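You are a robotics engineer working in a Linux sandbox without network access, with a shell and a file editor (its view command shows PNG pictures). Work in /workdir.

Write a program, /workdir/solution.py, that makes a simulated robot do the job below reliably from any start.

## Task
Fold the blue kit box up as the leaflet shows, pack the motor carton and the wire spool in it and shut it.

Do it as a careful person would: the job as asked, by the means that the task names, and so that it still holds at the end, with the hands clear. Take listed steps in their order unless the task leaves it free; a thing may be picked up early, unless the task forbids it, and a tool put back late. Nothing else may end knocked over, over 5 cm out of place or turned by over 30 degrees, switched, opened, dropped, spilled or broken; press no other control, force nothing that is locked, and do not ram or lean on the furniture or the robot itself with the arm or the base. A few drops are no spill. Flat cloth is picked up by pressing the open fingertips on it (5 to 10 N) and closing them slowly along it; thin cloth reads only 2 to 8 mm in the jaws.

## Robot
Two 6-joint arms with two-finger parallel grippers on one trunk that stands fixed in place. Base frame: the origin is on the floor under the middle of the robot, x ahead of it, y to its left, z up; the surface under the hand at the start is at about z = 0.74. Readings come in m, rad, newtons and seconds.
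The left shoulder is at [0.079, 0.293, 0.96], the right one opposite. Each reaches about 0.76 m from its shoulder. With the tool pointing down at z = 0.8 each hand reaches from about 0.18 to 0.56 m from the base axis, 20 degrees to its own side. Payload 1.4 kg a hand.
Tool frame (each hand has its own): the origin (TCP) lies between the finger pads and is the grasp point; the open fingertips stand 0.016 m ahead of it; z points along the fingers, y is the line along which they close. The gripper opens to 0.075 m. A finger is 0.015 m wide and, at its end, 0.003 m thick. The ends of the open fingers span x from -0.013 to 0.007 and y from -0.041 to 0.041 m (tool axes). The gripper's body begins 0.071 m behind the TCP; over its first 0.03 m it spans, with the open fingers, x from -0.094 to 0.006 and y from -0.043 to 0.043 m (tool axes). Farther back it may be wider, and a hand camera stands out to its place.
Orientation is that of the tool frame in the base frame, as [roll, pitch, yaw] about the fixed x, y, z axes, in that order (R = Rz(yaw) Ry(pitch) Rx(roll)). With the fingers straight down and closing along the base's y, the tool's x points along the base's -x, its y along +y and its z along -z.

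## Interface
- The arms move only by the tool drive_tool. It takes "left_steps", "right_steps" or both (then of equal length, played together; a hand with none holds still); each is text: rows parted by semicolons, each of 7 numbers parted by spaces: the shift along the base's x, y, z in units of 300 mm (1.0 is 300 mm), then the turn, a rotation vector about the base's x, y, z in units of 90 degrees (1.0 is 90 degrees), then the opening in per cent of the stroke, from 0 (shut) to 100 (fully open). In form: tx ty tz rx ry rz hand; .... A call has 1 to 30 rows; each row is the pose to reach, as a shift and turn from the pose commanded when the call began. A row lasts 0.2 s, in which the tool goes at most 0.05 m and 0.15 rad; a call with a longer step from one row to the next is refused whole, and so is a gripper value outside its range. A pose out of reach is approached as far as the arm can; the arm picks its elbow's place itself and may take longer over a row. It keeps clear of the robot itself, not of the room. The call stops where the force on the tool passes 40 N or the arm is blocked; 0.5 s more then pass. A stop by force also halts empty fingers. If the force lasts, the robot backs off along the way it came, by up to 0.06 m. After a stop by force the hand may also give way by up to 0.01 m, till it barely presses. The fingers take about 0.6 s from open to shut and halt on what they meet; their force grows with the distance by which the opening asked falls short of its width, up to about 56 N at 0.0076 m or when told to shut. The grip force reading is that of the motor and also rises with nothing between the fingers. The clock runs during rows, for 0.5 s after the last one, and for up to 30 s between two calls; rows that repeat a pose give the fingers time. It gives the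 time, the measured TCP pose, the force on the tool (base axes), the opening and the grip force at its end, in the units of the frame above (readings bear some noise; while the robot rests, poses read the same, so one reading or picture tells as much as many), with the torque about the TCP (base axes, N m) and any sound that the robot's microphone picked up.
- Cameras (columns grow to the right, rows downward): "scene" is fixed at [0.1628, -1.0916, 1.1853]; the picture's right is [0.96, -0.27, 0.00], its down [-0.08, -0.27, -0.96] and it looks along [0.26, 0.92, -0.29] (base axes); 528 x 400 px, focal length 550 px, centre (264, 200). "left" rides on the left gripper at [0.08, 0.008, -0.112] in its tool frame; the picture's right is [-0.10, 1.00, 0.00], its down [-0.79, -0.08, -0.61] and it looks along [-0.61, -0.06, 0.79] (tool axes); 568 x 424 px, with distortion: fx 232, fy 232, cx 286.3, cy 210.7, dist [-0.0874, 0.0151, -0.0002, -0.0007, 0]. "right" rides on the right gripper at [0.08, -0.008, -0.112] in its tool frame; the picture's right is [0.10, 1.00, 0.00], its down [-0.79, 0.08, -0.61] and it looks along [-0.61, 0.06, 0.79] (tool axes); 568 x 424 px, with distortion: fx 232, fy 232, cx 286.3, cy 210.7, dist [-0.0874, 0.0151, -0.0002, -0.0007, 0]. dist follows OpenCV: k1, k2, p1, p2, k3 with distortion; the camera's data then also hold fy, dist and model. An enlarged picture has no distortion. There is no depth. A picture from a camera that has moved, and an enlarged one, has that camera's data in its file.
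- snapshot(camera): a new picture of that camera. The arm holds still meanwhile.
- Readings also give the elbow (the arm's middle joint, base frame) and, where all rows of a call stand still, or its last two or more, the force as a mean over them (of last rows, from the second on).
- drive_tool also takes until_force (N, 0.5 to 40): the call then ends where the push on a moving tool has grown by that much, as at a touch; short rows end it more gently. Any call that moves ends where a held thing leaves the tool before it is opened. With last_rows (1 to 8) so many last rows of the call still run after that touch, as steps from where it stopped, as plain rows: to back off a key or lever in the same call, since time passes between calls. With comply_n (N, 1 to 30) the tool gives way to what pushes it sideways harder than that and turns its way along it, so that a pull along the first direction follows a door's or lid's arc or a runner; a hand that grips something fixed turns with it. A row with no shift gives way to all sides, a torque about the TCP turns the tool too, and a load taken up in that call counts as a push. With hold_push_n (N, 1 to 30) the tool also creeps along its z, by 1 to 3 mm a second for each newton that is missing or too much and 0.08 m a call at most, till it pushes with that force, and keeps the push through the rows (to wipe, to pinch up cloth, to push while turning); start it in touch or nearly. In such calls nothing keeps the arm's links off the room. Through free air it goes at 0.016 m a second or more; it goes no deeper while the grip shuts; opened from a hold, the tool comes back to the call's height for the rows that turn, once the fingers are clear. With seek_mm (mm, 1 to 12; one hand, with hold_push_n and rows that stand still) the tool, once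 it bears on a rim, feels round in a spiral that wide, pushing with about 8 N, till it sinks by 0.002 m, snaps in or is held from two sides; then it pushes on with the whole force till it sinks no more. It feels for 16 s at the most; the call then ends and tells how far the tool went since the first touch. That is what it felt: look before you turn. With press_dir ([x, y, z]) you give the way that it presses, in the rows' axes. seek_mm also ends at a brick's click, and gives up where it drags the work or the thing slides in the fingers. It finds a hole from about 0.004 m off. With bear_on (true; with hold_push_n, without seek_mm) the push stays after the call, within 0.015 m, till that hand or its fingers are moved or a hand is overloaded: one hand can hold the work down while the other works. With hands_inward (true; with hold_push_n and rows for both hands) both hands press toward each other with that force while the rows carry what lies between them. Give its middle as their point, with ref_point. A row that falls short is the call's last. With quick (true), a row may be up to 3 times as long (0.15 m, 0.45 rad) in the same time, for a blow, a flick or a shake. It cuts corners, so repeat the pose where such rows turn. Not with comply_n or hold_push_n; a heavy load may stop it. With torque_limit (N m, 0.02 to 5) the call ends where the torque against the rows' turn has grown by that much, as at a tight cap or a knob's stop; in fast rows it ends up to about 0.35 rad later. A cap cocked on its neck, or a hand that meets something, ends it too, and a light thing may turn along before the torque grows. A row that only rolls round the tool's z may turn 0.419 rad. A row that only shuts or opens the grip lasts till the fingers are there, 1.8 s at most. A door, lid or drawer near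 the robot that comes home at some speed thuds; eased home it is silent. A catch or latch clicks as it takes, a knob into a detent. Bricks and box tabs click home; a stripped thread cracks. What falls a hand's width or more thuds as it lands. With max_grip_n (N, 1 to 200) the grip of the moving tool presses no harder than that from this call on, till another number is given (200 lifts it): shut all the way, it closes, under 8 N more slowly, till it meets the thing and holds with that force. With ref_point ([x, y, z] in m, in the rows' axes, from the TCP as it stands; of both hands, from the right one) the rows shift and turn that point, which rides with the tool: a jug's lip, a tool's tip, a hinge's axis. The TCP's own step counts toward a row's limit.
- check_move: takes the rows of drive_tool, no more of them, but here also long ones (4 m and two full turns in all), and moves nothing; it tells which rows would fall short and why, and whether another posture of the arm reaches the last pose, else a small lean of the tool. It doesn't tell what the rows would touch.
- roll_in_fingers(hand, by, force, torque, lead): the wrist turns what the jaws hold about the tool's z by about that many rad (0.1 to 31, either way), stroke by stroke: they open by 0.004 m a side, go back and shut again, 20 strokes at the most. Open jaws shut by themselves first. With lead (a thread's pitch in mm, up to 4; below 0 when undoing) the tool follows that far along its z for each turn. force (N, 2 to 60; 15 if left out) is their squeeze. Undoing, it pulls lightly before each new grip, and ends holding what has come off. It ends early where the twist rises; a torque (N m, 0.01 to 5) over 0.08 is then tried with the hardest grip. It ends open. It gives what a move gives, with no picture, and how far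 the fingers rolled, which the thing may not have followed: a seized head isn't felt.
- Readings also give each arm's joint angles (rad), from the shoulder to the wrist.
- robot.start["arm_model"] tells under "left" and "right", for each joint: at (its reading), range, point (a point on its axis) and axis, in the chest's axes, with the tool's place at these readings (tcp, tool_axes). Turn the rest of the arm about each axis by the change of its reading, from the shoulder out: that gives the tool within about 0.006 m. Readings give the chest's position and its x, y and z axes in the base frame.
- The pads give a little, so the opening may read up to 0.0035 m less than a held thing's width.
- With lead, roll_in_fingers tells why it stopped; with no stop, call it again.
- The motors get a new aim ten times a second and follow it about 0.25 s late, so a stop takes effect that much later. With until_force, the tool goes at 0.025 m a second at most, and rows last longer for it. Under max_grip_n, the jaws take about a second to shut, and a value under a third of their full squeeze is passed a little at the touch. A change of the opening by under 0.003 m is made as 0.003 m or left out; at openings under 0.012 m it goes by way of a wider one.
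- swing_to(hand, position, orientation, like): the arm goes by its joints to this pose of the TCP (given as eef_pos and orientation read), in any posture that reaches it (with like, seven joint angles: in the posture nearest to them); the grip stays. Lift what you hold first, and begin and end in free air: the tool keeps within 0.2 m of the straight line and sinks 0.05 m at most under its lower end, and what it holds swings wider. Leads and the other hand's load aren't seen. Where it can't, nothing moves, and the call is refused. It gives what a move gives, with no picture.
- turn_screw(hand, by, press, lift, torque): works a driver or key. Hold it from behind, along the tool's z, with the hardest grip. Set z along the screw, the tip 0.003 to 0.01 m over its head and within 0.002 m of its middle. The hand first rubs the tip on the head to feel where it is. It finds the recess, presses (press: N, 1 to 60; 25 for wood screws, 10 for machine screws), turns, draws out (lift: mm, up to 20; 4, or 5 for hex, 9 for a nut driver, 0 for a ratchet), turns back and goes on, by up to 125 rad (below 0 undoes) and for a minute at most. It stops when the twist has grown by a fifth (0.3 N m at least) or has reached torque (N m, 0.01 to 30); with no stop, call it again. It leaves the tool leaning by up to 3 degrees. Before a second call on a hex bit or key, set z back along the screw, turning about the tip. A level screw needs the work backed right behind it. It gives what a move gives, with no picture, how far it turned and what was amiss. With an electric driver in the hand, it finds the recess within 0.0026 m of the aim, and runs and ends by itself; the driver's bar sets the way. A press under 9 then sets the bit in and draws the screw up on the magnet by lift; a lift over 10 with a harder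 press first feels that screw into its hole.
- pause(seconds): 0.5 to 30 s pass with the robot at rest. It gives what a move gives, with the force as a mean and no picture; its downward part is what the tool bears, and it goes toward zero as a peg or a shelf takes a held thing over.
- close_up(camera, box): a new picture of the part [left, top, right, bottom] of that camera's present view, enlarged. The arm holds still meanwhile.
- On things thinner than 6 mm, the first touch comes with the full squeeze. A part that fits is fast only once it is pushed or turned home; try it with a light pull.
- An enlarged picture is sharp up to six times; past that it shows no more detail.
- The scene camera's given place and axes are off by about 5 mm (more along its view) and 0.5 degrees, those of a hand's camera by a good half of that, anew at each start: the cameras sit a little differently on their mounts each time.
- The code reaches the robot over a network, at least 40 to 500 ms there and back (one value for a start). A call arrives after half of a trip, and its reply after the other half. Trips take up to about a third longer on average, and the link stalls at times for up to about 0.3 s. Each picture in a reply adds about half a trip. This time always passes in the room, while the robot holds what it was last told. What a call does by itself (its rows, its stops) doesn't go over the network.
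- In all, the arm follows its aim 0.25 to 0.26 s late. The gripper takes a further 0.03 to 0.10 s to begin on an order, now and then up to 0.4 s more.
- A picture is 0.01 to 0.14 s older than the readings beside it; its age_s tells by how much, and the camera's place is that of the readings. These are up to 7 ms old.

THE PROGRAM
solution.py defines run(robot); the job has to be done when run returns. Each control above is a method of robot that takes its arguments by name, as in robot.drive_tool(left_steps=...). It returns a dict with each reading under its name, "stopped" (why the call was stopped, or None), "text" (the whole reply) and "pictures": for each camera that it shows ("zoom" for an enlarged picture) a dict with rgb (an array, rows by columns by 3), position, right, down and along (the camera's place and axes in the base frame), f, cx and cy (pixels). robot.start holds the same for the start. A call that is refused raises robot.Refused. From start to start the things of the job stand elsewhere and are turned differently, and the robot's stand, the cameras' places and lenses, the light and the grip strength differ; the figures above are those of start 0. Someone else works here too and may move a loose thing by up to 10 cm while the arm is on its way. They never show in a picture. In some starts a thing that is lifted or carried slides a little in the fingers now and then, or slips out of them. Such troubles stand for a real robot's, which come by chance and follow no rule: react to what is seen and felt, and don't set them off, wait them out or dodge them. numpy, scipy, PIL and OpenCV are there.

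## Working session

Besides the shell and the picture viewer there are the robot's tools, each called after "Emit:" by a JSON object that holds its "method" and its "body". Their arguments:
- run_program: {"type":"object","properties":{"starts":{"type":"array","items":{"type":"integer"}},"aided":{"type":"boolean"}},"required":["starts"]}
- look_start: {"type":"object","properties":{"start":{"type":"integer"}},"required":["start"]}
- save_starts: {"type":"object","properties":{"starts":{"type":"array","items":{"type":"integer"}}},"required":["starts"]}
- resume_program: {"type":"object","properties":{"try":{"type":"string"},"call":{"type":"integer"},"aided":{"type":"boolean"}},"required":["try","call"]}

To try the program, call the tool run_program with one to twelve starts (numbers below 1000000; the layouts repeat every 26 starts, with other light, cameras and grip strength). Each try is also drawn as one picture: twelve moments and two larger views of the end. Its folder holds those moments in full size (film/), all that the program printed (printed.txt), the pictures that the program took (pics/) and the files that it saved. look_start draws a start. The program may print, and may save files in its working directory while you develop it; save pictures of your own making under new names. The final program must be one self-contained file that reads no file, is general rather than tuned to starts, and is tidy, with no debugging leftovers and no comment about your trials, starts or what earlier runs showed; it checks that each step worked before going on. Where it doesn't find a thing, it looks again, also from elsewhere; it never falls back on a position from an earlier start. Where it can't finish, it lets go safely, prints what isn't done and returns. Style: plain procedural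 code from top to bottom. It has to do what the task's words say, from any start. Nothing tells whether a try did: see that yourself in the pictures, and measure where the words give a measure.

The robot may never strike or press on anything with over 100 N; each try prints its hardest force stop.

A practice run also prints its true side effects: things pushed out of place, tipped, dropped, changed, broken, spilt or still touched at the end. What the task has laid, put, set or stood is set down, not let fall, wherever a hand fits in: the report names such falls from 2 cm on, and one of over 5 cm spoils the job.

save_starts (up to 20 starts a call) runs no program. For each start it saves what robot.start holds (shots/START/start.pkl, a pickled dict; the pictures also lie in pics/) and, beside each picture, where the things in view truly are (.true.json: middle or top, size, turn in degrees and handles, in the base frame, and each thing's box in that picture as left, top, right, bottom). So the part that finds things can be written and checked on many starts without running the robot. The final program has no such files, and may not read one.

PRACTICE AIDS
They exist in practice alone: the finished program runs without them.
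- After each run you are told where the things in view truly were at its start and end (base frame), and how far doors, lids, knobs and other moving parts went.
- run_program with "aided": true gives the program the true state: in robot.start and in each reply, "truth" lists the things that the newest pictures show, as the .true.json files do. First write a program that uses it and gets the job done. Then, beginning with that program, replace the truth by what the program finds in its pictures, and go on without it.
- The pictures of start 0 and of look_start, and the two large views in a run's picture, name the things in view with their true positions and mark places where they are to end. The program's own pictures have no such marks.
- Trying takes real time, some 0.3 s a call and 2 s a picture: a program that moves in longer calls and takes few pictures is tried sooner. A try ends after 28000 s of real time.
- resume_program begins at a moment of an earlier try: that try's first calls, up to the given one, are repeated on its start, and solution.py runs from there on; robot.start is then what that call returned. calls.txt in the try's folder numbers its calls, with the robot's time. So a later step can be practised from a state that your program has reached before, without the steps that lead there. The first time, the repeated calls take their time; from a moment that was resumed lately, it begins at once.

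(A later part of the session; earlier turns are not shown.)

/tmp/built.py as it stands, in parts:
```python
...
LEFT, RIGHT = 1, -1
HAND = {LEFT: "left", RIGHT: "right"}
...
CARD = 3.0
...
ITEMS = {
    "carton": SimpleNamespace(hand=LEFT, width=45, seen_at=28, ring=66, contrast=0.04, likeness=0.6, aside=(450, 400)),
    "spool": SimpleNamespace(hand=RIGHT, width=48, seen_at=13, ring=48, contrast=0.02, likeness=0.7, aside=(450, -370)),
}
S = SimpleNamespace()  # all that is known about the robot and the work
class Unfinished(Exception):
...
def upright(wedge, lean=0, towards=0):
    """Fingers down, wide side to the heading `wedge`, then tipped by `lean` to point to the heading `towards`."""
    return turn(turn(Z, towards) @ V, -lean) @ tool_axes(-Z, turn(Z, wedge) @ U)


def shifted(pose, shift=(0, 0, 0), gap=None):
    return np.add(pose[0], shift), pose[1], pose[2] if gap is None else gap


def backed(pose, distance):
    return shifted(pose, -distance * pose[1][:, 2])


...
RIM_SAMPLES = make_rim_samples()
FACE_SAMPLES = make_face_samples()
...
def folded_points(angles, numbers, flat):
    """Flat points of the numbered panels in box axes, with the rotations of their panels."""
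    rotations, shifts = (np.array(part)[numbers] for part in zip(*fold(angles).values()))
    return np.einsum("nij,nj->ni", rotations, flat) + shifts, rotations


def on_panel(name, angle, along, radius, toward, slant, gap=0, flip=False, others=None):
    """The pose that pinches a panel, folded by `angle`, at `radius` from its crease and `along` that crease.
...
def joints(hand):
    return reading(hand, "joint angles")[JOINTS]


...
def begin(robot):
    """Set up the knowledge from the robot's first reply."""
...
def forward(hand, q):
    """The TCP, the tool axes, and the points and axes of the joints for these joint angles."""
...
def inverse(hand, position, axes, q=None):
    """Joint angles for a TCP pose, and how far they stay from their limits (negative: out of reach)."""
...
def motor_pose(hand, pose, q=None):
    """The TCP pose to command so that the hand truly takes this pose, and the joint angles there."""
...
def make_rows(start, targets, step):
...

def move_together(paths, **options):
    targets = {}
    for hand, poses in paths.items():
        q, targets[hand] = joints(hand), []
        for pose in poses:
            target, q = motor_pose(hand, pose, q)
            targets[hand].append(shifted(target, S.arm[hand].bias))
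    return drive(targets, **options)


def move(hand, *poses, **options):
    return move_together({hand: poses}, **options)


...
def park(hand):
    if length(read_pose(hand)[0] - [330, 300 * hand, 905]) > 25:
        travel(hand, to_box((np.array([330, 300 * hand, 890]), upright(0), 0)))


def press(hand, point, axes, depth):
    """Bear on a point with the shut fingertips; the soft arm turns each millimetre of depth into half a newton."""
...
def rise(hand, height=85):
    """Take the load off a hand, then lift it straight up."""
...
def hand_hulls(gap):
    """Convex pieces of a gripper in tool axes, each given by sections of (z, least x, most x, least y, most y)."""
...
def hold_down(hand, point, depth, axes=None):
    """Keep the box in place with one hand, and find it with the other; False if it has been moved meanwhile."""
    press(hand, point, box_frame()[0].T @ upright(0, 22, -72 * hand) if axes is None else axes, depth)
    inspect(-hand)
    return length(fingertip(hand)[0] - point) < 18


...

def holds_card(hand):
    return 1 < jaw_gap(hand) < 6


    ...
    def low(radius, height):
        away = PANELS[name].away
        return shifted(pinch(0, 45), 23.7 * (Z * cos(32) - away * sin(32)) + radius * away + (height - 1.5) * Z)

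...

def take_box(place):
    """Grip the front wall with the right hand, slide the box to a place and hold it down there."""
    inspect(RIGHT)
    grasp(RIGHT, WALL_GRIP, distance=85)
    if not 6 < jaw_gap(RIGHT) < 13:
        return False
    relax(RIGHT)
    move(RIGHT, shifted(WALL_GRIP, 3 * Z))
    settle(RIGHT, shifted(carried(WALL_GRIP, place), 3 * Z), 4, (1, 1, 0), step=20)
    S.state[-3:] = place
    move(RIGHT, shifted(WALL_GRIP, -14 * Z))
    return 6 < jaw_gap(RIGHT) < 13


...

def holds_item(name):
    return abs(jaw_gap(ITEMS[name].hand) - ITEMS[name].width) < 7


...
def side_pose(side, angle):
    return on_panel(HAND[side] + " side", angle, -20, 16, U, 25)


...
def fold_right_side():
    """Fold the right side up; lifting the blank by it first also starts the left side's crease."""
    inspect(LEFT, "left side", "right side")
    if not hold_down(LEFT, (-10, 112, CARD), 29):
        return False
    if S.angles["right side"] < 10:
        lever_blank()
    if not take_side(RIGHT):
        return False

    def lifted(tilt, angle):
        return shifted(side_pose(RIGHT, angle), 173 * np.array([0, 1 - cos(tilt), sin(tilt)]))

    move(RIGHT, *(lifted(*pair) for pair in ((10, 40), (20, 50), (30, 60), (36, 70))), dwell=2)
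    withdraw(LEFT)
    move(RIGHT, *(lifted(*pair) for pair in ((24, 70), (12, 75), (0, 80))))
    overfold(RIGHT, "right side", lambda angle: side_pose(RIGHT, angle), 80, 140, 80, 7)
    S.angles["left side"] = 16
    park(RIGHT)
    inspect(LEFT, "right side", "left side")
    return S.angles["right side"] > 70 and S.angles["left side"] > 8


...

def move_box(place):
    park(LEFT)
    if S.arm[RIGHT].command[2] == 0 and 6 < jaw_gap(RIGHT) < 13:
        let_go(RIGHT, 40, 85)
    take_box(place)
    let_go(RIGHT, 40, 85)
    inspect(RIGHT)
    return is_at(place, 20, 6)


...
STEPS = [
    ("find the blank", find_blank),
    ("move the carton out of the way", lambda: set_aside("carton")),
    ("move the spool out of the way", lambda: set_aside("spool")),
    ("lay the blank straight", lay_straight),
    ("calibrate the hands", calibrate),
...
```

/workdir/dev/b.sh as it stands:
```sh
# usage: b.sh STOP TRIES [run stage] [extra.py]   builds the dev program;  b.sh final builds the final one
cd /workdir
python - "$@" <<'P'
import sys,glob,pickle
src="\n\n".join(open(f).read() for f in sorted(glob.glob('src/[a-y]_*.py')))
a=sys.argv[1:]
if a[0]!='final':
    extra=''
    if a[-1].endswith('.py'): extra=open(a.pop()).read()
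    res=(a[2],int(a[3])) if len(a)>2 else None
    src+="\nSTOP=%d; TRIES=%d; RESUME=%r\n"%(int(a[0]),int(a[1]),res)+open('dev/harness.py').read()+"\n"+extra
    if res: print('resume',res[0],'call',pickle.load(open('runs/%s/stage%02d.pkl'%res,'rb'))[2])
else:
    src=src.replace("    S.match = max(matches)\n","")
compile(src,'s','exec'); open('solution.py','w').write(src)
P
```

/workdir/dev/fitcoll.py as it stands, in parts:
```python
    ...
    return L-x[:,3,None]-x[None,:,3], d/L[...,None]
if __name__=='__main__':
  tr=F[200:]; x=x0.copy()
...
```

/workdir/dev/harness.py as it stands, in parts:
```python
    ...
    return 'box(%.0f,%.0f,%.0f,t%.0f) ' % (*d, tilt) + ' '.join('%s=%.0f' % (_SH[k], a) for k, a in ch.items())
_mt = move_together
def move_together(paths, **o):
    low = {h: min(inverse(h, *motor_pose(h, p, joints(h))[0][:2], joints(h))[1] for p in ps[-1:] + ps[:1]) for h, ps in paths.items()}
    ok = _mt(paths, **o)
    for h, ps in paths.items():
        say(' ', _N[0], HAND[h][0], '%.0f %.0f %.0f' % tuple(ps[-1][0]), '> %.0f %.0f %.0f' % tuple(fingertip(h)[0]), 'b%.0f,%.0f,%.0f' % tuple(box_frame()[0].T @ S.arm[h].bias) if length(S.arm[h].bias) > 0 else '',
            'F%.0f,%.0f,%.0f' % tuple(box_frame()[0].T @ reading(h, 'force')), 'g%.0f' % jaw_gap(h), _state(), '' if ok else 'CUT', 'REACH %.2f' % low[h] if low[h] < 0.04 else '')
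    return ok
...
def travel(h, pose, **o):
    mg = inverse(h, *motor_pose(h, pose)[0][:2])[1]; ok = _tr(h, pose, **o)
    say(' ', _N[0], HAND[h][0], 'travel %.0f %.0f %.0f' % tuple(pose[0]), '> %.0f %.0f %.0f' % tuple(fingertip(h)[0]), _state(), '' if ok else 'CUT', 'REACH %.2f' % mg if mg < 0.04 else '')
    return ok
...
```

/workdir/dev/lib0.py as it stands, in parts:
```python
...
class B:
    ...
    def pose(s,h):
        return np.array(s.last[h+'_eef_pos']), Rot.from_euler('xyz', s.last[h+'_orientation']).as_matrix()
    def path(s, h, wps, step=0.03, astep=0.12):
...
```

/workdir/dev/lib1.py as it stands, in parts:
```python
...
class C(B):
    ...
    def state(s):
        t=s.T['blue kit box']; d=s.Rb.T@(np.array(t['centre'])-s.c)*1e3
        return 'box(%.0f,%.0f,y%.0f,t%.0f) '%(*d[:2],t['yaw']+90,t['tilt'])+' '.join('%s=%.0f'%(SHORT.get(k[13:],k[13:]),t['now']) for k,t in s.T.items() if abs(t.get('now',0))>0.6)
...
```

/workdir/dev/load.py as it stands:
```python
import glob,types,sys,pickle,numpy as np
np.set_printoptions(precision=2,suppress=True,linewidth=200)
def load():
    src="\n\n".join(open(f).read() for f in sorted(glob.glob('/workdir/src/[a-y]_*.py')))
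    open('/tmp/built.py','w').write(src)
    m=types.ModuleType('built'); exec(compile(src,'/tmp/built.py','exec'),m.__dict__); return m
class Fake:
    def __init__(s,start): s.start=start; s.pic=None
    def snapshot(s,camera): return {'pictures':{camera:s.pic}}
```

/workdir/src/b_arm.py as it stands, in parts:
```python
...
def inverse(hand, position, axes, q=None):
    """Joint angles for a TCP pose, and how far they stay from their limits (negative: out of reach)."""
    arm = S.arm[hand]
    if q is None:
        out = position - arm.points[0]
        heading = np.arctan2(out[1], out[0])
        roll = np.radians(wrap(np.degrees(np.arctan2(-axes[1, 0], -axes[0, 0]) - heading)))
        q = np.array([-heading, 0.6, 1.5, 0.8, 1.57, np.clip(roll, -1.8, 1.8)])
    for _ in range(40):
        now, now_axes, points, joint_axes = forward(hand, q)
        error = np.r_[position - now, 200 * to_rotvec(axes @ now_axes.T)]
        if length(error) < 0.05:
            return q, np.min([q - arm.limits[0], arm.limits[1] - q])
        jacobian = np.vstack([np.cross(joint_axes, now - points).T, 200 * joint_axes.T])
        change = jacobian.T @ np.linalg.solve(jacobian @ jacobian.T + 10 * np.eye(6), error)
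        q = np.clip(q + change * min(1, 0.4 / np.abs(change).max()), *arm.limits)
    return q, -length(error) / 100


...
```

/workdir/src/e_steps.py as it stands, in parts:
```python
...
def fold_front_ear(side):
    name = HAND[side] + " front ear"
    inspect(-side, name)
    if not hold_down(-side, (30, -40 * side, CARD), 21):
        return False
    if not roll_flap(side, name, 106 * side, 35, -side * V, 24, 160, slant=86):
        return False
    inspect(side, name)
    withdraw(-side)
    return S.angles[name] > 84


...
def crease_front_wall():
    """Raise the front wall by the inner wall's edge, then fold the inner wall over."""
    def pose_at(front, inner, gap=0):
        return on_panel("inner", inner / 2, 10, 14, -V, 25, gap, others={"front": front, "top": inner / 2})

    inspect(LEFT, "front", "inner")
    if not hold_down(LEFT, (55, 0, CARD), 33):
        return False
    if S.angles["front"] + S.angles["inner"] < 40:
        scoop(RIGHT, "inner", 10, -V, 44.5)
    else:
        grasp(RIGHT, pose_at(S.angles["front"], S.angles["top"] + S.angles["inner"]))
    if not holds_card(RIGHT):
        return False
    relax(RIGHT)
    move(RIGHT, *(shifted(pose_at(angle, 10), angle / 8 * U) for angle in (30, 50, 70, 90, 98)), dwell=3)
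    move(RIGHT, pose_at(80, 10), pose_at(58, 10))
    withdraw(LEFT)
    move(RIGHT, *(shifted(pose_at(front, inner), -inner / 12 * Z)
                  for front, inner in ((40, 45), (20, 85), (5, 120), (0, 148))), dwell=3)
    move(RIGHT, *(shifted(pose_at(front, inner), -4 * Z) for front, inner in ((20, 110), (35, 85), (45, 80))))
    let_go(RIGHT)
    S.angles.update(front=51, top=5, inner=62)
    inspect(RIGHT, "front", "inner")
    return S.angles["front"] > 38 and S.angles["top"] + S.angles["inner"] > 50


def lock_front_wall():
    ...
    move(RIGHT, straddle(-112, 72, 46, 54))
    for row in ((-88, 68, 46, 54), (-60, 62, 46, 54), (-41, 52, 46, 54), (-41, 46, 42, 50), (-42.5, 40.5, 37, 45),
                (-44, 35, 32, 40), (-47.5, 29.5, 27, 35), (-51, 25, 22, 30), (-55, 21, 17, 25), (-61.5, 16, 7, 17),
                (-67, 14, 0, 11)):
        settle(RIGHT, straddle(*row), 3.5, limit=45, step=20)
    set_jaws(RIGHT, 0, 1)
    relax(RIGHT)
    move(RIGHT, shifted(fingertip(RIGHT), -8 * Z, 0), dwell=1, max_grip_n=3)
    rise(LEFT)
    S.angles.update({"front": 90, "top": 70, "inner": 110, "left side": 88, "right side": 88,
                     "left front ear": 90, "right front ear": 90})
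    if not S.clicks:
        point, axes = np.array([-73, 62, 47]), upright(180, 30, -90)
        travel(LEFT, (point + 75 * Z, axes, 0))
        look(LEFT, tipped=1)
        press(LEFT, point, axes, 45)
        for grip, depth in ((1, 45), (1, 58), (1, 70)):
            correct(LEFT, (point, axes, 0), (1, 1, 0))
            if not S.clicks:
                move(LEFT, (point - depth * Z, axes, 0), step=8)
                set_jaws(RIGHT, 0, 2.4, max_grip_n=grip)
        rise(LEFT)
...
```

```bash
cd /workdir; cat > dev/coll.py <<'P'
import pickle, numpy as np
K, X = pickle.load(open('/workdir/dev/spheres.pkl','rb'))
def spheres(forward, h, q):
    tcp,R,pts,ax=forward(h,q)
    def fr(o,a,b):
        a=a/np.linalg.norm(a); b=b-a*(a@b); b/=np.linalg.norm(b); return np.c_[a,b,np.cross(a,b),o]
    F=np.array([np.c_[R,tcp], fr(pts[4],ax[5],ax[4]), fr(pts[3],ax[4],ax[3]), fr(pts[2],pts[3]-pts[2],ax[2])])
    return np.einsum('kij,kj->ki',F[K],np.c_[X[:,:3],np.ones(len(X))])
def clearance(forward, qL, qR):
    a,b=spheres(forward,1,qL),spheres(forward,-1,qR)
    return (np.linalg.norm(a[:,None]-b,axis=-1)-X[:,3,None]-X[:,3]).min()
P
cat > dev/dry.py <<'P'
"""kinematic dry run: python dev/dry.py first last [start]  -> reach and arm gap margins"""
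import sys,pickle,inspect as I; sys.path.insert(0,'dev')
from load import *
from coll import *
def dry(first,last,start=14,patch=None,quiet=False,off=(0,0,0),gaplim=30,reachlim=0.1):
    m=load(); S=m.S; m.begin(Fake(pickle.load(open('shots/%d/start.pkl'%start,'rb'))))
    Q={h:m.joints(h) for h in (1,-1)}; log=[]; cur=[0]
    m.joints=lambda h:Q[h]; m.read_pose=lambda h:m.forward(h,Q[h])[:2]
    def jaw(h):
        f=[x.function for x in I.stack()[1:3]]
        return 9 if f[0] in('take_box','move_box') else m.ITEMS['carton' if h==1 else 'spool'].width if f[0]=='holds_item' else 2 if f[0]=='holds_card' else S.arm[h].command[2]
    m.jaw_gap=jaw
    def drive(targets,step=30,dwell=0,**o):
        rows={h:m.make_rows(S.arm[h].command,p,step) for h,p in targets.items()}; gap=rch=999; low=999
        for i in range(max(map(len,rows.values()))):
            for h,r in rows.items():
                row=r[min(i,len(r)-1)]; Q[h],mg=m.inverse(h,row[0],row[1],Q[h]); S.arm[h].command=row
                if mg<rch: rch=mg; which=int(np.minimum(Q[h]-S.arm[h].limits[0],S.arm[h].limits[1]-Q[h]).argmin())
            gap=min(gap,clearance(m.forward,Q[1],Q[-1]))
        st=[x for x in I.stack() if x.filename=='/tmp/built.py'][::-1]
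        log.append((cur[0],'>'.join('%s:%d'%(x.function,x.lineno) if n==len([y for y in st if y.function=='<lambda>']) else x.function for n,x in enumerate(st) if x.function not in('<lambda>','move','move_together')),''.join(m.HAND[h][0] for h in rows),gap,rch,which)); return True
    m.drive=drive
    def look(h,*u,**o):
        if cur[0]==5 and S.angles['right side']==0: pass
        return True
    m.look=look; m.find_item=lambda h,n,near,*a:np.r_[near[:2],20]
    S.state[-3:]=np.add(m.LENGTHWISE,off); S.items={n:np.r_[i.aside,20] for n,i in m.ITEMS.items()}
    if patch: patch(m)
    for n,(t,step) in enumerate(m.STEPS[:last]):
        cur[0]=n
        if n<5: continue
        if n==5: m.park(1); m.park(-1)
        step()
    out=[l for l in log if l[0]>=first and (l[3]<gaplim or l[4]<reachlim)]
    if not quiet:
        for l in out: print('%d %s %s'%l[:3],'GAP %.0f'%l[3] if l[3]<gaplim else '','REACH %.2f j%d'%l[4:] if l[4]<reachlim else '')
    return m,log
if __name__=='__main__': dry(*map(int,sys.argv[1:]))
P
time python dev/dry.py 5 25
```

```text
7 square_side:1077>grasp>travel l GAP 18 REACH -2.82 j3
7 square_side:1077>grasp>settle l  REACH -2.68 j3
7 square_side:1077>grasp>settle l  REACH -2.75 j3
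7 square_side:1077>grasp>settle l  REACH -2.76 j3
7 square_side:1077>grasp>settle l  REACH -2.76 j3
7 square_side:1077>grasp>set_jaws l  REACH -2.76 j3
7 square_side:1080>overfold l GAP 17 REACH -3.11 j1
7 square_side:1080>overfold l  REACH -3.13 j1
7 square_side:1080>overfold>let_go l  REACH -2.73 j1
7 square_side:1080>overfold>let_go>set_jaws l  REACH 0.00 j1
7 square_side:1080>overfold>let_go l  REACH -0.35 j3
8 square_side:1077>grasp>travel r GAP -29 REACH -2.79 j3
8 square_side:1077>grasp>settle r GAP 25 REACH -2.66 j3
8 square_side:1077>grasp>settle r GAP 14 REACH -2.73 j3
8 square_side:1077>grasp>settle r GAP 11 REACH -2.73 j3
8 square_side:1077>grasp>settle r GAP 10 REACH -2.74 j3
8 square_side:1077>grasp>set_jaws r GAP 10 REACH -2.74 j3
8 square_side:1080>overfold r GAP -24 REACH -2.45 j3
10 fold_front_ear:1101>hold_down>press l GAP 7 
10 fold_front_ear:1101>hold_down>press l GAP 22 
10 fold_front_ear:1101>hold_down>press l GAP 26 
10 fold_front_ear:1101>hold_down>press l GAP 26 
17 fold_wing:1247>roll_flap>grasp>travel l  REACH -0.16 j5
17 fold_wing:1247>roll_flap>grasp>settle l  REACH 0.04 j5
18 fold_wing:1247>roll_flap>overfold l  REACH 0.04 j5
19 fold_lid_flap:1265 l  REACH 0.01 j3
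24 shut_lid:1327 l GAP 19 
real	0m8.067s
user	0m7.848s
sys	0m0.158s
```

```bash
cd /workdir; python - <<'P'
p='dev/dry.py'; s=open(p).read()
s=s.replace("    if patch: patch(m)","    pr=m.press\n    def press(h,p,a,d):\n        pr(h,p,a,0); S.clicks+=cur[0]>=13 and p[2]>40\n    m.press=press\n    if patch: patch(m)")
s=s.replace("        step()\n","        if not step() and not quiet and n>=first: print(n,'returned False')\n")
open(p,'w').write(s)
P
python dev/dry.py 5 25
```

```text
8 square_side:1077>grasp>settle r GAP 22 
8 square_side:1077>grasp>set_jaws r GAP 27 
9 fold_front_ear:1103>roll_flap>overfold l GAP -4 
9 fold_front_ear:1103>roll_flap>overfold l GAP -4 
9 fold_front_ear:1103>roll_flap>overfold>let_go l GAP 19 
9 fold_front_ear:1103>roll_flap>overfold>let_go>set_jaws l GAP 19 
9 fold_front_ear:1103>roll_flap>overfold>let_go l GAP 13 
9 fold_front_ear:1105>inspect>travel l GAP 19 
10 fold_front_ear:1103>roll_flap>grasp>travel r  REACH -4.80 j5
10 fold_front_ear:1103>roll_flap>grasp>settle r  REACH -4.80 j5
10 fold_front_ear:1103>roll_flap>grasp>settle r  REACH -4.73 j5
10 fold_front_ear:1103>roll_flap>grasp>settle r  REACH -4.73 j5
10 fold_front_ear:1103>roll_flap>grasp>settle r  REACH -4.73 j5
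10 fold_front_ear:1103>roll_flap>grasp>set_jaws r  REACH -4.73 j5
10 fold_front_ear:1103>roll_flap>overfold r GAP -9 REACH -6.36 j5
10 fold_front_ear:1103>roll_flap>overfold r GAP -8 
10 fold_front_ear:1103>roll_flap>overfold>let_go r GAP -3 
10 fold_front_ear:1103>roll_flap>overfold>let_go>set_jaws r GAP -3 
10 fold_front_ear:1103>roll_flap>overfold>let_go r GAP -7 
10 fold_front_ear:1105>inspect>travel r GAP 9 
12 crease_front_wall:1151 r GAP -13 
12 crease_front_wall:1152 r GAP 20 
13 lock_front_wall:1186>travel l GAP -29 
13 lock_front_wall:1188>press>travel l GAP -14 
13 lock_front_wall:1188>press l GAP -1 
13 lock_front_wall:1188>press l GAP -1 
13 lock_front_wall:1188>press l GAP -1 
13 lock_front_wall:1188>press l GAP -1 
13 lock_front_wall:1194>rise l GAP -1 
13 lock_front_wall:1195>park>travel l GAP -12 
17 fold_wing:1247>roll_flap>grasp>travel l  REACH -0.16 j5
17 fold_wing:1247>roll_flap>grasp>settle l  REACH 0.04 j5
18 fold_wing:1247>roll_flap>overfold l  REACH 0.04 j5
19 fold_lid_flap:1265 l  REACH 0.01 j3
24 shut_lid:1327 l GAP 19 
```

```bash
cd /workdir; python - <<'P'
import sys; sys.path.insert(0,'dev')
from dry import *
m,log=dry(5,9,quiet=True); S=m.S
for side in (1,-1):
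  for a in (15,24,30,35,40,160,165):
    p=m.on_panel(m.HAND[side]+' front ear',a,106*side,35,-side*m.V,86)
    for b in (0,75):
      t,q=m.motor_pose(side,m.backed(p,b)); print(side,a,b,q.round(2),'%.2f'%m.inverse(side,*t[:2])[1],end=' | ')
    print()
P
```

```text
1 15 0 [ 0.95  0.34  2.35  0.36  1.58 -1.92] 0.14 | 1 15 75 [ 0.96  0.11  2.26  0.69  1.59 -1.92] 0.14 | 
1 24 0 [ 0.97  0.38  2.29  0.4   1.59 -1.75] 0.31 | 1 24 75 [ 0.97  0.16  2.2   0.71  1.59 -1.75] 0.31 | 
1 30 0 [ 0.97  0.4   2.24  0.43  1.59 -1.64] 0.42 | 1 30 75 [ 0.98  0.2   2.15  0.73  1.59 -1.64] 0.42 | 
1 35 0 [ 0.97  0.43  2.2   0.45  1.59 -1.56] 0.50 | 1 35 75 [ 0.98  0.22  2.11  0.75  1.59 -1.55] 0.51 | 
1 40 0 [ 0.97  0.45  2.16  0.48  1.59 -1.47] 0.59 | 1 40 75 [ 0.98  0.25  2.07  0.76  1.59 -1.47] 0.59 | 
1 160 0 [0.61 0.74 1.66 0.77 1.49 0.25] 0.77 | 1 160 75 [0.59 0.62 1.54 1.01 1.49 0.24] 0.53 | 
1 165 0 [0.59 0.73 1.67 0.76 1.48 0.32] 0.78 | 1 165 75 [0.57 0.61 1.56 1.   1.48 0.31] 0.53 | 
-1 15 0 [0.83 0.11 2.72 0.23 1.58 2.06] -4.46 | -1 15 75 [ 0.83 -0.22  2.6   0.68  1.58  2.06] -4.46 | 
-1 24 0 [0.85 0.11 2.72 0.25 1.58 2.06] -4.82 | -1 24 75 [ 0.86 -0.22  2.59  0.7   1.58  2.06] -4.83 | 
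-1 30 0 [0.87 0.1  2.71 0.26 1.58 2.06] -5.06 | -1 30 75 [ 0.87 -0.22  2.58  0.71  1.58  2.06] -5.07 | 
-1 35 0 [0.87 0.1  2.71 0.27 1.58 2.06] -5.26 | -1 35 75 [ 0.88 -0.21  2.58  0.72  1.58  2.06] -5.26 | 
-1 40 0 [0.87 0.1  2.71 0.28 1.57 2.06] -5.45 | -1 40 75 [ 0.88 -0.21  2.57  0.73  1.57  2.06] -5.46 | 
-1 160 0 [0.61 0.74 1.66 0.77 1.49 0.25] 0.77 | -1 160 75 [0.59 0.62 1.54 1.01 1.49 0.24] 0.52 | 
-1 165 0 [0.59 0.74 1.67 0.76 1.48 0.32] 0.78 | -1 165 75 [0.57 0.61 1.55 1.   1.48 0.31] 0.53 | 
```

```bash
cd /workdir; python - <<'P'
p='src/b_arm.py'; s=open(p).read()
s=s.replace("q = np.array([-heading, 0.6, 1.5, 0.8, 1.57, np.clip(roll, -1.8, 1.8)])","q = np.array([-heading * hand, 0.6, 1.5, 0.8, 1.57, np.clip(roll * hand, -1.8, 1.8)])")
open(p,'w').write(s)
P
cat > /tmp/t.py <<'P'
import sys; sys.path.insert(0,'dev')
from dry import *
m,log=dry(5,9,quiet=True); S=m.S; U,V,Z=m.U,m.V,m.Z
q=lambda h,p:m.motor_pose(h,p)[1]
path=[q(1,m.backed(m.on_panel('left front ear',a,106,35,-V,86),b)) for a in (24,60,93,120,140,160) for b in (0,70)]
for pt in ((30,-40),(40,-50),(50,-45),(10,-55)):
  for w,l,t in ((0,22,72),(0,35,72),(0,40,90),(0,35,110),(30,35,90),(-30,35,90),(60,35,90),(90,35,90)):
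    p=(np.r_[pt,3.],m.upright(w,l,t),0); tp,qq=m.motor_pose(-1,p)
    print(pt,w,l,t,'%.0f r%.2f'%(min(clearance(m.forward,a,qq) for a in path),m.inverse(-1,*tp[:2])[1]),end=' | ')
  print()
P
python /tmp/t.py
```

```text
(30, -40) 0 22 72 7 r1.18 | (30, -40) 0 35 72 14 r1.09 | (30, -40) 0 40 90 35 r0.88 | (30, -40) 0 35 110 36 r0.79 | (30, -40) 30 35 90 16 r0.98 | (30, -40) -30 35 90 21 r0.96 | (30, -40) 60 35 90 -3 r0.99 | (30, -40) 90 35 90 2 r1.00 | 
(40, -50) 0 22 72 18 r1.16 | (40, -50) 0 35 72 28 r1.07 | (40, -50) 0 40 90 49 r0.87 | (40, -50) 0 35 110 49 r0.75 | (40, -50) 30 35 90 30 r0.97 | (40, -50) -30 35 90 32 r0.95 | (40, -50) 60 35 90 9 r0.98 | (40, -50) 90 35 90 6 r0.99 | 
(50, -45) 0 22 72 17 r1.12 | (50, -45) 0 35 72 34 r1.07 | (50, -45) 0 40 90 52 r0.87 | (50, -45) 0 35 110 50 r0.70 | (50, -45) 30 35 90 34 r0.97 | (50, -45) -30 35 90 28 r0.95 | (50, -45) 60 35 90 16 r0.98 | (50, -45) 90 35 90 11 r0.99 | 
(10, -55) 0 22 72 1 r1.20 | (10, -55) 0 35 72 14 r1.01 | (10, -55) 0 40 90 33 r0.87 | (10, -55) 0 35 110 37 r0.87 | (10, -55) 30 35 90 20 r0.97 | (10, -55) -30 35 90 32 r0.95 | (10, -55) 60 35 90 8 r0.99 | (10, -55) 90 35 90 7 r1.00 | 
```

```bash
cd /workdir; cat >> dev/coll.py <<'P'
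from scipy.spatial import ConvexHull
_H={}
def box_gap(m, pose, angles, skip=('base',)):
    """least distance (about) between a hand and the panels, and which panel"""
    g=round(pose[2])
    if g not in _H: _H[g]=[ConvexHull(h).equations for h in m.hand_hulls(g)]
    names=list(m.PANELS); num=np.r_[m.RIM_SAMPLES[:,0].astype(int),m.FACE_SAMPLES[:,0]]
    flat=np.r_[np.c_[m.RIM_SAMPLES[:,2:4],m.RIM_SAMPLES[:,1]*1.5],np.insert(m.FACE_SAMPLES[:,1:],2,0,1)]
    keep=~np.isin(num,[names.index(s) for s in skip]); num=num[keep]
    P=m.folded_points({**m.S.angles,**angles},num,flat[keep])[0]; keep=P[:,2]>6; P=P[keep]; num=num[keep]
    P=(P-pose[0])@pose[1]+m.TIP
    d=np.min([(P@E[:,:3].T+E[:,3]).max(1) for E in _H[g]],0)
    return d.min(), names[num[d.argmin()]]
P
cat > /tmp/t.py <<'P'
import sys,itertools; sys.path.insert(0,'dev')
from dry import *
m,log=dry(5,9,quiet=True); S=m.S; U,V,Z=m.U,m.V,m.Z
q=lambda h,p:m.motor_pose(h,p)[1]
path=[spheres(m.forward,1,q(1,m.backed(m.on_panel('left front ear',a,106,35,-V,86),b))) for a in (24,60,93,120,140,160) for b in (0,70)]
res=[]
for pt in ((30,-20),(30,-40),(45,-20),(45,-35)):
  for w,l,t in itertools.product((-60,-30,0,30),(20,30,40),(60,90,120,150,180)):
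    p=(np.r_[pt,3.],m.upright(w,l,t),0); tp,qq=m.motor_pose(-1,p); b=spheres(m.forward,-1,qq)
    g=min((np.linalg.norm(a[:,None]-b,axis=-1)-X[:,3,None]-X[:,3]).min() for a in path); r=m.inverse(-1,*tp[:2])[1]
    bg=box_gap(m,p,{})[0]
    if r>0.2 and bg>10: res.append((round(g),pt,w,l,t,round(r,2),round(bg)))
for r in sorted(res)[::-1][:24]: print(r)
P
python /tmp/t.py | sed 's/np.float64//g'
```

```text
(17, (45, -35), 0, 20, 120, (0.57), 10)
(10, (45, -35), 0, 20, 90, (0.92), 12)
(9, (45, -35), 30, 20, 120, (0.55), 11)
(-2, (45, -20), 0, 20, 90, (0.91), 11)
(-2, (30, -40), 30, 20, 150, (0.23), 11)
(-3, (30, -20), 0, 20, 150, (0.2), 13)
(-5, (45, -20), 30, 20, 120, (0.52), 10)
(-5, (45, -35), 0, 20, 60, (1.16), 13)
(-7, (30, -20), 0, 20, 90, (0.96), 11)
(-14, (45, -20), 30, 20, 90, (0.89), 11)
(-25, (45, -35), 30, 20, 60, (1.14), 10)
(-26, (30, -20), 30, 20, 90, (0.94), 11)
(-38, (30, -20), 30, 20, 60, (1.16), 14)
(-39, (45, -20), 30, 20, 60, (1.12), 13)
```

```bash
cd /workdir; cat > /tmp/t.py <<'P'
import sys,itertools; sys.path.insert(0,'dev')
from dry import *
m,log=dry(5,9,quiet=True); S=m.S; U,V,Z=m.U,m.V,m.Z
q=lambda h,p:m.motor_pose(h,p)[1]
path=[spheres(m.forward,1,q(1,m.backed(m.on_panel('left front ear',a,106,35,-V,86),b))) for a in (24,60,93,120,140,160) for b in (0,70)]
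for pt in ((60,-35),(100,-20),(100,-35),(135,-30),(150,-50),(150,-70)):
  res=[]
  for w,l,t in itertools.product((-60,-30,0,30),(15,22,30),(30,60,90)):
    p=(np.r_[pt,3.],m.upright(w,l,t),0); tp,qq=m.motor_pose(-1,p); b=spheres(m.forward,-1,qq)
    g=min((np.linalg.norm(a[:,None]-b,axis=-1)-X[:,3,None]-X[:,3]).min() for a in path); r=m.inverse(-1,*tp[:2])[1]
    bg=box_gap(m,p,{})[0]
    if r>0.15 and bg>6: res.append((round(g),pt,w,l,t,round(r,2),round(bg)))
  print(sorted(res)[::-1][:4])
p=m.side_pose(-1,86); qq=q(-1,p);b=spheres(m.forward,-1,qq);print(min((np.linalg.norm(a[:,None]-b,axis=-1)-X[:,3,None]-X[:,3]).min() for a in path))
for sl in (0,10):
  p=m.on_panel('right side',86,20,16,U,sl); qq=q(-1,p);b=spheres(m.forward,-1,qq);print(min((np.linalg.norm(a[:,None]-b,axis=-1)-X[:,3,None]-X[:,3]).min() for a in path))
P
python /tmp/t.py | sed 's/np.float64//g'
```

```text
[(19, (60, -35), 0, 22, 90, (0.9), 10), (10, (60, -35), 30, 22, 90, (0.89), 8), (10, (60, -35), 0, 15, 90, (0.79), 17), (2, (60, -35), 0, 22, 60, (1.18), 11)]
[(38, (100, -20), 30, 30, 90, (0.85), 6), (33, (100, -20), 0, 22, 90, (0.72), 11), (24, (100, -20), 30, 22, 90, (0.7), 12), (17, (100, -20), 0, 15, 90, (0.58), 17)]
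[(41, (100, -35), 0, 22, 90, (0.73), 10), (33, (100, -35), 30, 22, 90, (0.72), 9), (27, (100, -35), 0, 15, 90, (0.61), 17), (20, (100, -35), 30, 15, 90, (0.58), 13)]
[(43, (135, -30), 0, 30, 90, (0.66), 10), (37, (135, -30), 30, 30, 90, (0.66), 20), (34, (135, -30), 0, 30, 60, (1.07), 7), (32, (135, -30), 0, 22, 60, (0.91), 13)]
[(60, (150, -50), 0, 30, 60, (1.04), 9), (56, (150, -50), 0, 22, 60, (0.87), 12), (52, (150, -50), 30, 30, 60, (1.05), 17), (51, (150, -50), 0, 30, 90, (0.55), 19)]
[(77, (150, -70), 0, 30, 60, (1.06), 10), (68, (150, -70), 0, 22, 60, (0.89), 13), (66, (150, -70), 30, 30, 60, (1.08), 9), (64, (150, -70), 0, 30, 90, (0.57), 19)]
-36.28588989047367
4.425804814315221
-7.8364393931775425
```

```bash
cd /workdir; cat > /tmp/t.py <<'P'
import sys,itertools; sys.path.insert(0,'dev')
from dry import *
m,log=dry(5,12,quiet=True); S=m.S; U,V,Z=m.U,m.V,m.Z; print(S.state[-3:])
q=lambda h,p:m.motor_pose(h,p)[1]
def search(h,others,pts,ws,ls,ts,angles={},top=4,minbg=6,depth=0):
  path=[spheres(m.forward,-h,q(-h,p)) for p in others]
  for pt in pts:
    res=[]
    for w,l,t in itertools.product(ws,ls,ts):
      p=(np.array(pt,float),m.upright(w,l,t),0); tp,qq=m.motor_pose(h,p); b=spheres(m.forward,h,qq)
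      r=m.inverse(h,*tp[:2])[1]
      if r<0.15: continue
      g=min((np.linalg.norm(a[:,None]-b,axis=-1)-X[:,3,None]-X[:,3]).min() for a in path)
      bg=box_gap(m,p,angles)[0]
      if bg>minbg: res.append((round(g),w,l,t,round(r,2),round(bg)))
    print(pt,sorted(res)[::-1][:top])
if __name__=='__main__':
  pa=lambda f,i:m.on_panel("inner", i/2, 10, 14, -V, 25, 0, others={"front": f, "top": i/2})
  search(1,[m.shifted(pa(a,10),a/8*U) for a in (70,98)],[(55,0,3)],(-90,-120,-60,180),(30,40,50),(180,-160,160))
  def straddle(u, z, lean, gap,v=-35):
    axes = m.upright(-90, lean, 0)
    return np.array([u, v, z]) - gap / 2 * axes[:, 1], axes, gap
  search(1,[straddle(-67,14,0,11),straddle(-41,52,46,54),straddle(-51,25,22,30)],[(55,0,3)],(-90,-120,-60,180),(30,40,50),(180,-160,160))
  for v in (-35,-50):
    search(1,[straddle(-67,14,0,11,v)],[(-73,62,47),(-73,48,47)],(180,-150,-120,-90,-60,150),(20,30,40,50),(-150,-120,-90,-60),minbg=-20,top=6)
P
python /tmp/t.py | sed 's/np.float64//g'; cp /tmp/t.py dev/srch.py; grep -n "62" dev/e3[4-9].py dev/e4*.py | cut -c1-250 | head
```

```text
[385. -20.  88.]
(55, 0, 3) [(74, -60, 50, -160, (0.84), 29), (61, -60, 40, 180, (0.87), 7), (61, -60, 40, -160, (0.92), 29), (54, -90, 50, -160, (0.86), 29)]
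(55, 0, 3) [(78, 180, 50, -160, (0.7), 23), (75, 180, 50, 180, (0.74), 40), (73, -90, 50, -160, (0.86), 29), (70, 180, 50, 160, (0.65), 23)]
(-73, 62, 47) [(48, 150, 50, -60, (0.19), -1), (42, 150, 50, -90, (0.72), 0), (42, -150, 50, -90, (0.74), -1), (36, 150, 50, -150, (0.76), -1), (34, 180, 50, -90, (0.72), 0), (34, 180, 50, -120, (0.97), -1)]
(-73, 48, 47) [(38, 150, 50, -60, (0.2), 0), (35, 150, 50, -90, (0.73), 0), (32, 180, 50, -120, (0.99), 0), (30, 150, 50, -150, (0.79), 0), (30, -150, 50, -90, (0.75), -1), (27, 150, 40, -60, (0.33), 0)]
(-73, 62, 47) [(53, 150, 50, -90, (0.72), 0), (48, 180, 50, -90, (0.72), 0), (47, 150, 50, -60, (0.19), -1), (45, 150, 50, -120, (0.93), 0), (43, 180, 50, -120, (0.97), -1), (41, 150, 50, -150, (0.76), -1)]
(-73, 48, 47) [(42, 150, 50, -90, (0.73), 0), (42, -150, 50, -90, (0.75), -1), (40, 150, 50, -60, (0.2), 0), (37, 150, 50, -150, (0.79), 0), (35, 180, 50, -90, (0.74), 1), (34, 180, 50, -120, (0.99), 0)]
dev/e34.py:5:    for u,z,t,g in ((-88,68,46,54),(-60,62,46,54),(-41,49,46,54),(-42.5,35,37,44),(-47.5,22,27,34),(-55,11,17,24),(-61.5,5,7,14)):
dev/e35.py:6:    for u,z,t,g in ((-88,68,46,54),(-60,62,46,54),(-41,52,46,54),(-41,46,42,50),(-42.5,40.5,37,45),(-44,35,32,40),(-47.5,29.5,27,35),(-51,25,22,30),(-55,21,17,25),(-61.5,16,7,17),(-67,14,0,11)):
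```

```bash
cd /workdir; for i in 35 36 37; do echo "-- $i"; cut -c1-330 dev/e$i.py; done; sed -n 210,266p dev/lib1.py | cut -c1-260
```

```text
-- 35
def run(robot):
    b=resume(robot); v=-35
    b.mv(right=[lead(-130,120,46,54,v),lead(-112,72,46,54,v)])
    RH=rz(-90)@lean(1,25,6); press(b,'left',55,0,RH); b.setbox(); H=b.cmd['left'][:]
    off=np.zeros(3)
    for u,z,t,g in ((-88,68,46,54),(-60,62,46,54),(-41,52,46,54),(-41,46,42,50),(-42.5,40.5,37,45),(-44,35,32,40),(-47.5,29.5,27,35),(-51,25,22,30),(-55,21,17,25),(-61.5,16,7,17),(-67,14,0,11)):
        w=lead(u,z,t,g,v)
        for k in range(3):
            r=b.mv(right=[(w[0]+off,w[1],w[2])],step=0.02); e=w[0]-b.tip('right')[0]
            if r['stopped']: b.go(left=[H]); continue
            off=np.clip(off+0.9*e,-45,45)
            if abs(e[2])<3: break
    P=lambda z,g,t=0: (np.array([-73.4,v,z]),ry(-t)@w[1],g)
    b.mv(right=[(w[0]+off,w[1],0)],hold=5,tag='grip'); b.setbox(); z=b.tip('right')[0][2]; b.mv(right=[P(z-8,0)],hold=4,max_grip_n=12); unhold(b,1,False); b.setbox()
    R=rx(-30)@wedge(180)
    b.mv(left=[([0,65,90],R,0),([-73,65,70],R,0)]); b.setbox(); off=servo(b,{'left':[([-73,65,58],R,0)]},extra=2,tol=1,cap=10)['left']
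    for z in (45,35,25,15,5,-10,-25):
        b.setbox(); r=b.mv(left=[(np.array([-73,65,z])+off,R,0)],step=0.008); b.say(said(r)); off+=np.clip((np.array([-73,65,z])-b.tip('left')[0])*[1,1,0],-5,5)
        if r['stopped']: break
    b.see((-60,0,30),0.25)
    r=b.mv(right=[P(15,30)],hold=4,tag='open'); b.say(said(r))
    r=b.mv(left=[([-73,70,90],R,0)]); b.see((-60,0,30),0.25)
-- 36
def run(robot):
    b=resume(robot,45)
    for g in (6,3,1):
        b.go(right=[(None,None,0)],hold=12,max_grip_n=g); b.upd(b.last); b.say(g,b.last['right_finger_gap'],b.last['right_grasp_force'],b.state(),said(b.last))
    b.see((-60,0,30),0.15)
    r=b.snap('left'); r=b.snap('right')
    for g in (12,15):
        b.go(right=[(None,None,g/0.75)],hold=12,max_grip_n=200); b.upd(b.last); b.say(g,b.last['right_finger_gap'],b.last['right_grasp_force'],b.state(),said(b.last))
    b.go(right=[(None,None,0)],hold=12,max_grip_n=10); b.upd(b.last); b.say(g,b.last['right_finger_gap'],b.last['right_grasp_force'],b.state(),said(b.last))
-- 37
def run(robot):
    b=resume(robot,46)
    p,R=b.tip('left'); b.mv(left=[(p+50*Z,R,0)]); park(b,1)
    p,R=b.tip('right'); b.mv(right=[(p,R,40)],hold=2,max_grip_n=200); b.mv(right=[(p+90*Z,R,40)]); look(b,'free'); b.setbox()
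    grab_front(b); move_box(b,(0.375,0.0),90)
    back_ear(b,1); back_ear(b,-1)
    c=np.array([-10,-86.5,1.5])
    G=lambda th,r=14,gap=0: pinch(c,-V,th,r,12,gap=gap)
    b.mv(right=[G(80,80,40),G(80,12,40)]); b.mv(right=[G(80)],hold=3)
    d,a=shift_to(b,goal,yaw)
    def Pn(p,t,th,r=14,gap=0): 
        w=carry(G(th,r,gap),[-76.5,0,0],ry(-p),(0,0,-p/6))
        return carry(w,[0,0,0],rz(a*t),d*t)
    b.mv(right=[Pn(*k) for k in ((10,0,80),(20,0.1,85),(22,0.3,90),(22,0.5,92),(22,0.7,94),(22,0.85,95),(26,1,95))],hold=8); look(b,'pitch',(50,0,100),0.6)
    b.mv(right=[Pn(p,1,95) for p in (15,7,0)])
    b.mv(right=[Pn(0,1,95,14,40)],hold=2); b.mv(right=[Pn(0,1,95,90,40)]); look(b,'quarter'); b.setbox()
def inner_pose(al,be,r=14,phi=25,gap=0,dz=0,v=10,du=0):
    c=np.array([-76.5,v,1.5])+43.5*np.array([-np.cos(rad(al)),0,np.sin(rad(al))])+6.3*np.array([-np.cos(rad(al+be/2)),0,np.sin(rad(al+be/2))])
    return pinch(c+dz*Z+du*U,-U,al+be,r,phi,-V,gap=gap)
def precrease(b):
    scoop(b,'right',np.array([-126.3,10,1.5]),-U,44.5,fwd=-V); look(b,'pinched',(-100,0,20),0.25)
    b.mv(right=[inner_pose(0,be,dz=-be/8) for be in np.linspace(32,138,15)[1:]],astep=0.135,hold=18); look(b,'over',(-100,0,20),0.25)
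    b.mv(right=[inner_pose(al,138-al,dz=-17*max(0,1-al/30),du=al/8) for al in np.linspace(0,60,7)[1:]],hold=10); look(b,'raised',(-100,0,20),0.25)
    b.mv(right=[inner_pose(al,80) for al in (50,42,35)])
    b.mv(right=[inner_pose(35,80,gap=24)],hold=2); b.mv(right=[inner_pose(35,80,r=80,gap=24)]); look(b,'released',(-100,0,20),0.25)
def park(b,s,y=280):
    b.mv(**{HN[s]:[(b.Rb.T@(np.array([0.33,s*y/1e3,0.89])-b.c)*1e3,b.Rb.T@wedge(0),0)]})
def unhold(b,s,prk=True):
    h=HN[s]; p,R=b.tip(h)
    b.mv(**{h:[([p[0],p[1],15],R,0),([p[0],p[1],85],R,0)]})
    if prk: park(b,s)
def lead(u,z,t,g,v=10):
    R=ry(-t)@wedge(-90); a=np.array([np.cos(rad(t)),0,np.sin(rad(t))])
    return (np.array([u,v,z])-a*g/2,R,g/0.75)
def press(b,h,u,v,R,d=30):
    b.mv(**{h:[([u,v,90],R,0),([u,v,12],R,0)]}); off=np.zeros(3)
    for z in (-d/4,-d*0.6,-d):
        b.mv(**{h:[(np.array([u,v,z])+off,R,0)]},step=0.012); off+=(np.array([u,v,0])-b.tip(h)[0])*[1,1,0]*1.3

def resume(robot,run=None):
    st=pickle.load(open('/workdir/shots/14/start.pkl','rb')); t=robot.start['time']
    for k in st:
        if k not in robot.start: robot.start[k]=st[k]
    robot.start['pictures']=st['pictures']
    robot.start['truth']=robot.snapshot(camera='scene')['truth']
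    b=C(robot,CAL14)
    for h in b.cmd:
        if b.cmd[h][2]<20: b.cmd[h][2]=0
        b.cmd[h][2]=min(100,b.cmd[h][2])
    if run:
        H=pickle.load(open('/workdir/runs/%03d_start14/cmds.pkl'%run,'rb')); b.cmd=H[max(k for k in H if k<=t+0.05)]
    return b
def said(r): return [l for l in r['text'].split('\n') if ': [' not in l and not l.startswith(('time','left_','right_','truth','stops'))]
def angs(b):
    return {SHORT[k[13:]]:t['now'] for k,t in b.T.items() if 'now' in t and k[13:] in SHORT}
def ppose(ang,k,along,r,up,phi=90,gap=0,dn=0,rev=False,a=None):
    """tip on panel k, r mm from its hinge, 'along' mm on the hinge axis; the tool comes from the hinge's end 'up' (phi=90) or from the free edge (phi=0)"""
    ang=dict(ang)
    if a is not None: ang[k]=a
    R,t=fold(ang)[k]; p=PANELS[k]; d=np.cross(Z,p['axis']); up=np.array(up,float)
    q=p['pt']*1e3+d*r+up*along+Z*dn
    z=-d*np.cos(rad(phi))-up*np.sin(rad(phi)); x=-d*np.sin(rad(phi))+up*np.cos(rad(phi))
    return (R@q+t*1e3+1.5*Z,R@frame(z,-x if rev else x),gap/0.75)
```

```bash
cd /workdir; python - <<'P'
p='src/e_steps.py'; s=open(p).read()
s=s.replace("hold_down(-side, (30, -40 * side, CARD), 21)","hold_down(-side, (150, -55 * side, CARD), 21)")
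s=s.replace("hold_down(LEFT, (55, 0, CARD), 33)","hold_down(LEFT, (55, 0, CARD), 33, upright(-80, 45, -165))")
s=s.replace('''        point, axes = np.array([-73, 62, 47]), upright(180, 30, -90)
''','''        point, axes = np.array([-73, 62, 47]), upright(165, 45, -90)
        move(LEFT, (np.array([0, 110, 120]), upright(-140, 45, -130), 0))
''')
open(p,'w').write(s)
P
python dev/dry.py 5 25
```

```text
8 square_side:1077>grasp>settle r GAP 22 
8 square_side:1077>grasp>set_jaws r GAP 27 
13 lock_front_wall:1187>travel l GAP 15 
13 lock_front_wall:1189>press l GAP 28 
13 lock_front_wall:1189>press l GAP 28 
13 lock_front_wall:1189>press l GAP 28 
13 lock_front_wall:1189>press l GAP 28 
13 lock_front_wall:1195>rise l GAP 28 
13 lock_front_wall:1196>park>travel l GAP 1 
17 fold_wing:1248>roll_flap>grasp>travel l  REACH -0.16 j5
17 fold_wing:1248>roll_flap>grasp>settle l  REACH 0.04 j5
18 fold_wing:1248>roll_flap>overfold l  REACH 0.04 j5
19 fold_lid_flap:1266 l  REACH 0.01 j3
24 shut_lid:1328 l GAP 19 
```

```bash
cd /workdir; python - <<'P'
p='src/e_steps.py'; s=open(p).read()
s=s.replace('''        move(LEFT, (np.array([0, 110, 120]), upright(-140, 45, -130), 0))
''','''        beside = np.array([10, 140, 120]), upright(-150, 45, -120), 0
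        move(LEFT, beside)
''')
s=s.replace('''        rise(LEFT)
    park(LEFT)
''','''        rise(LEFT)
        move(LEFT, beside)
    park(LEFT)
''')
open(p,'w').write(s)
p='dev/harness.py'; s=open(p).read()
s=s.replace("_mt = move_together","sys.path.insert(0, '/workdir/dev'); from coll import clearance\ndef _gap():\n    g = clearance(forward, joints(LEFT), joints(RIGHT)); return 'GAP %.0f' % g if g < 20 else ''\n_mt = move_together")
s=s.replace("if low[h] < 0.04 else '')","if low[h] < 0.04 else '', _gap())").replace("if mg < 0.04 else '')","if mg < 0.04 else '', _gap())")
open(p,'w').write(s)
P
python dev/dry.py 13 14; sh dev/b.sh 14 1 060_start14 9
```

```text
13 lock_front_wall:1188>travel l GAP 28 
13 lock_front_wall:1190>press l GAP 28 
13 lock_front_wall:1190>press l GAP 28 
13 lock_front_wall:1190>press l GAP 28 
13 lock_front_wall:1190>press l GAP 28 
13 lock_front_wall:1196>rise l GAP 28 
resume 060_start14 call 194
```

Emit:
{"method": "resume_program", "body": {"try": "060_start14", "call": 194, "aided": true}}

```text
start 14: the program ran to its end; ended at 398 s after 43 calls; force stops 0; side effects: none; picture: runs/064_start14/film.png
truly, at the start (base frame, m): blue kit box middle [0.386, -0.01, 0.741], turned -99.0 degrees; motor carton middle [0.458, 0.267, 0.754], turned 42.0 degrees; blue kit box inside top [0.388, -0.01, 0.743], turned -99.0 degrees; wire spool middle [0.478, -0.206, 0.753], turned -111.0 degrees; blue kit box left front ear middle [0.304, 0.112, 0.741], turned to -0.0 degrees (shut 90.0, open 0.0); blue kit box left side middle [0.403, 0.097, 0.741], turned to 0.0 degrees (shut 90.0, open 0.0); blue kit box left back ear middle [0.499, 0.081, 0.741], turned to 0.0 degrees (shut 90.0, open 0.0); blue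 kit box front wall middle [0.289, 0.005, 0.741], turned to -0.0 degrees (shut 90.0, open 0.0); blue kit box wall top middle [0.264, 0.009, 0.741], turned to -0.0 degrees (shut 90.0, open 0.0); blue kit box inner wall middle [0.24, 0.013, 0.741], turned to -0.0 degrees (shut 90.0, open 0.0); blue kit box back wall middle [0.483, -0.026, 0.741], turned to -0.0 degrees (shut 90.0, open 0.0); blue kit box left lid wing middle [0.593, 0.056, 0.741], turned to 0.0 degrees (shut 90.0, open 0.0); blue kit box right front ear middle [0.27, -0.101, 0.741], turned to -0.0 degrees (shut 90.0, open 0.0); blue kit box right side middle [0.369, -0.117, 0.741], turned to 0.0 degrees (shut 90.0, open 0.0); blue kit box lid middle [0.575, -0.04, 0.741], turned to 0.0 degrees (shut 90.0, open 0.0); blue kit box right back ear middle [0.465, -0.132, 0.741], turned to 0.0 degrees (shut 90.0, open 0.0)
truly, at the end (base frame, m): blue kit box middle [0.378, -0.012, 0.742], turned -93.0 degrees; motor carton middle [0.448, 0.401, 0.754], turned 13.0 degrees; blue kit box inside top [0.38, -0.012, 0.743], turned -93.0 degrees; wire spool middle [0.451, -0.372, 0.753], turned -133.0 degrees; blue kit box right side middle [0.374, -0.102, 0.763], turned to 81.6 degrees (shut 90.0, open 0.0); blue kit box right front ear middle [0.274, -0.099, 0.762], turned to -3.9 degrees (shut 90.0, open 0.0); blue kit box left side middle [0.382, 0.075, 0.763], turned to 86.8 degrees (shut 90.0, open 0.0); blue kit box right back ear middle [0.472, -0.108, 0.762], turned to -3.9 degrees (shut 90.0, open 0.0); blue kit box left front ear middle [0.309, 0.052, 0.764], turned to 91.9 degrees (shut 90.0, open 0.0); blue kit box left back ear middle [0.479, 0.075, 0.763], turned to -10.4 degrees (shut 90.0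, open 0.0); blue kit box front wall middle [0.28, -0.008, 0.742], turned to 0.7 degrees (shut 90.0, open 0.0); blue kit box right lid wing middle [0.568, -0.119, 0.742], turned to 0.6 degrees (shut 90.0, open 0.0); blue kit box wall top middle [0.255, -0.007, 0.742], turned to -0.0 degrees (shut 90.0, open 0.0); blue kit box inner wall middle [0.231, -0.006, 0.742], turned to -0.0 degrees (shut 90.0, open 0.0); blue kit box back wall middle [0.476, -0.017, 0.742], turned to -0.0 degrees (shut 90.0, open 0.0); blue kit box left lid wing middle [0.577, 0.077, 0.742], turned to 1.3 degrees (shut 90.0, open 0.0)
truly, parts that move: blue kit box left front ear turns from 90 (shut) to 0 (open) degrees: -0 at the start, -10.3 to 158 on the way, 91.9 at the end; blue kit box left side turns from 90 (shut) to 0 (open) degrees: 0 at the start, 0 to 88.5 on the way, 86.8 at the end; blue kit box left back ear turns from 90 (shut) to 0 (open) degrees: 0 at the start, -10.4 to 0 on the way, -10.4 at the end; blue kit box front wall turns from 90 (shut) to 0 (open) degrees: -0 at the start, -0 to 0.9 on the way, 0.7 at the end; blue kit box wall top turns from 90 (shut) to 0 (open) degrees: -0 at the start, -0 to -0 on the way, -0 at the end; blue kit box inner wall turns from 90 (shut) to 0 (open) degrees: -0 at the start, -0 to -0 on the way, -0 at the end; blue kit box back wall turns from 90 (shut) to 0 (open) degrees: -0 at the start, -1.5 to 0.4 on the way, -0 at the end; blue kit box left lid wing turns from 90 (shut) to 0 (open) degrees: 0 at the start, 0 to 1.3 on the way, 1.3 at the end
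stage 10 Unfinished('dev limit')
FAILED stage 10 fold the right front ear in call 237
end 10 calls 237 retries ['10 x2']
```

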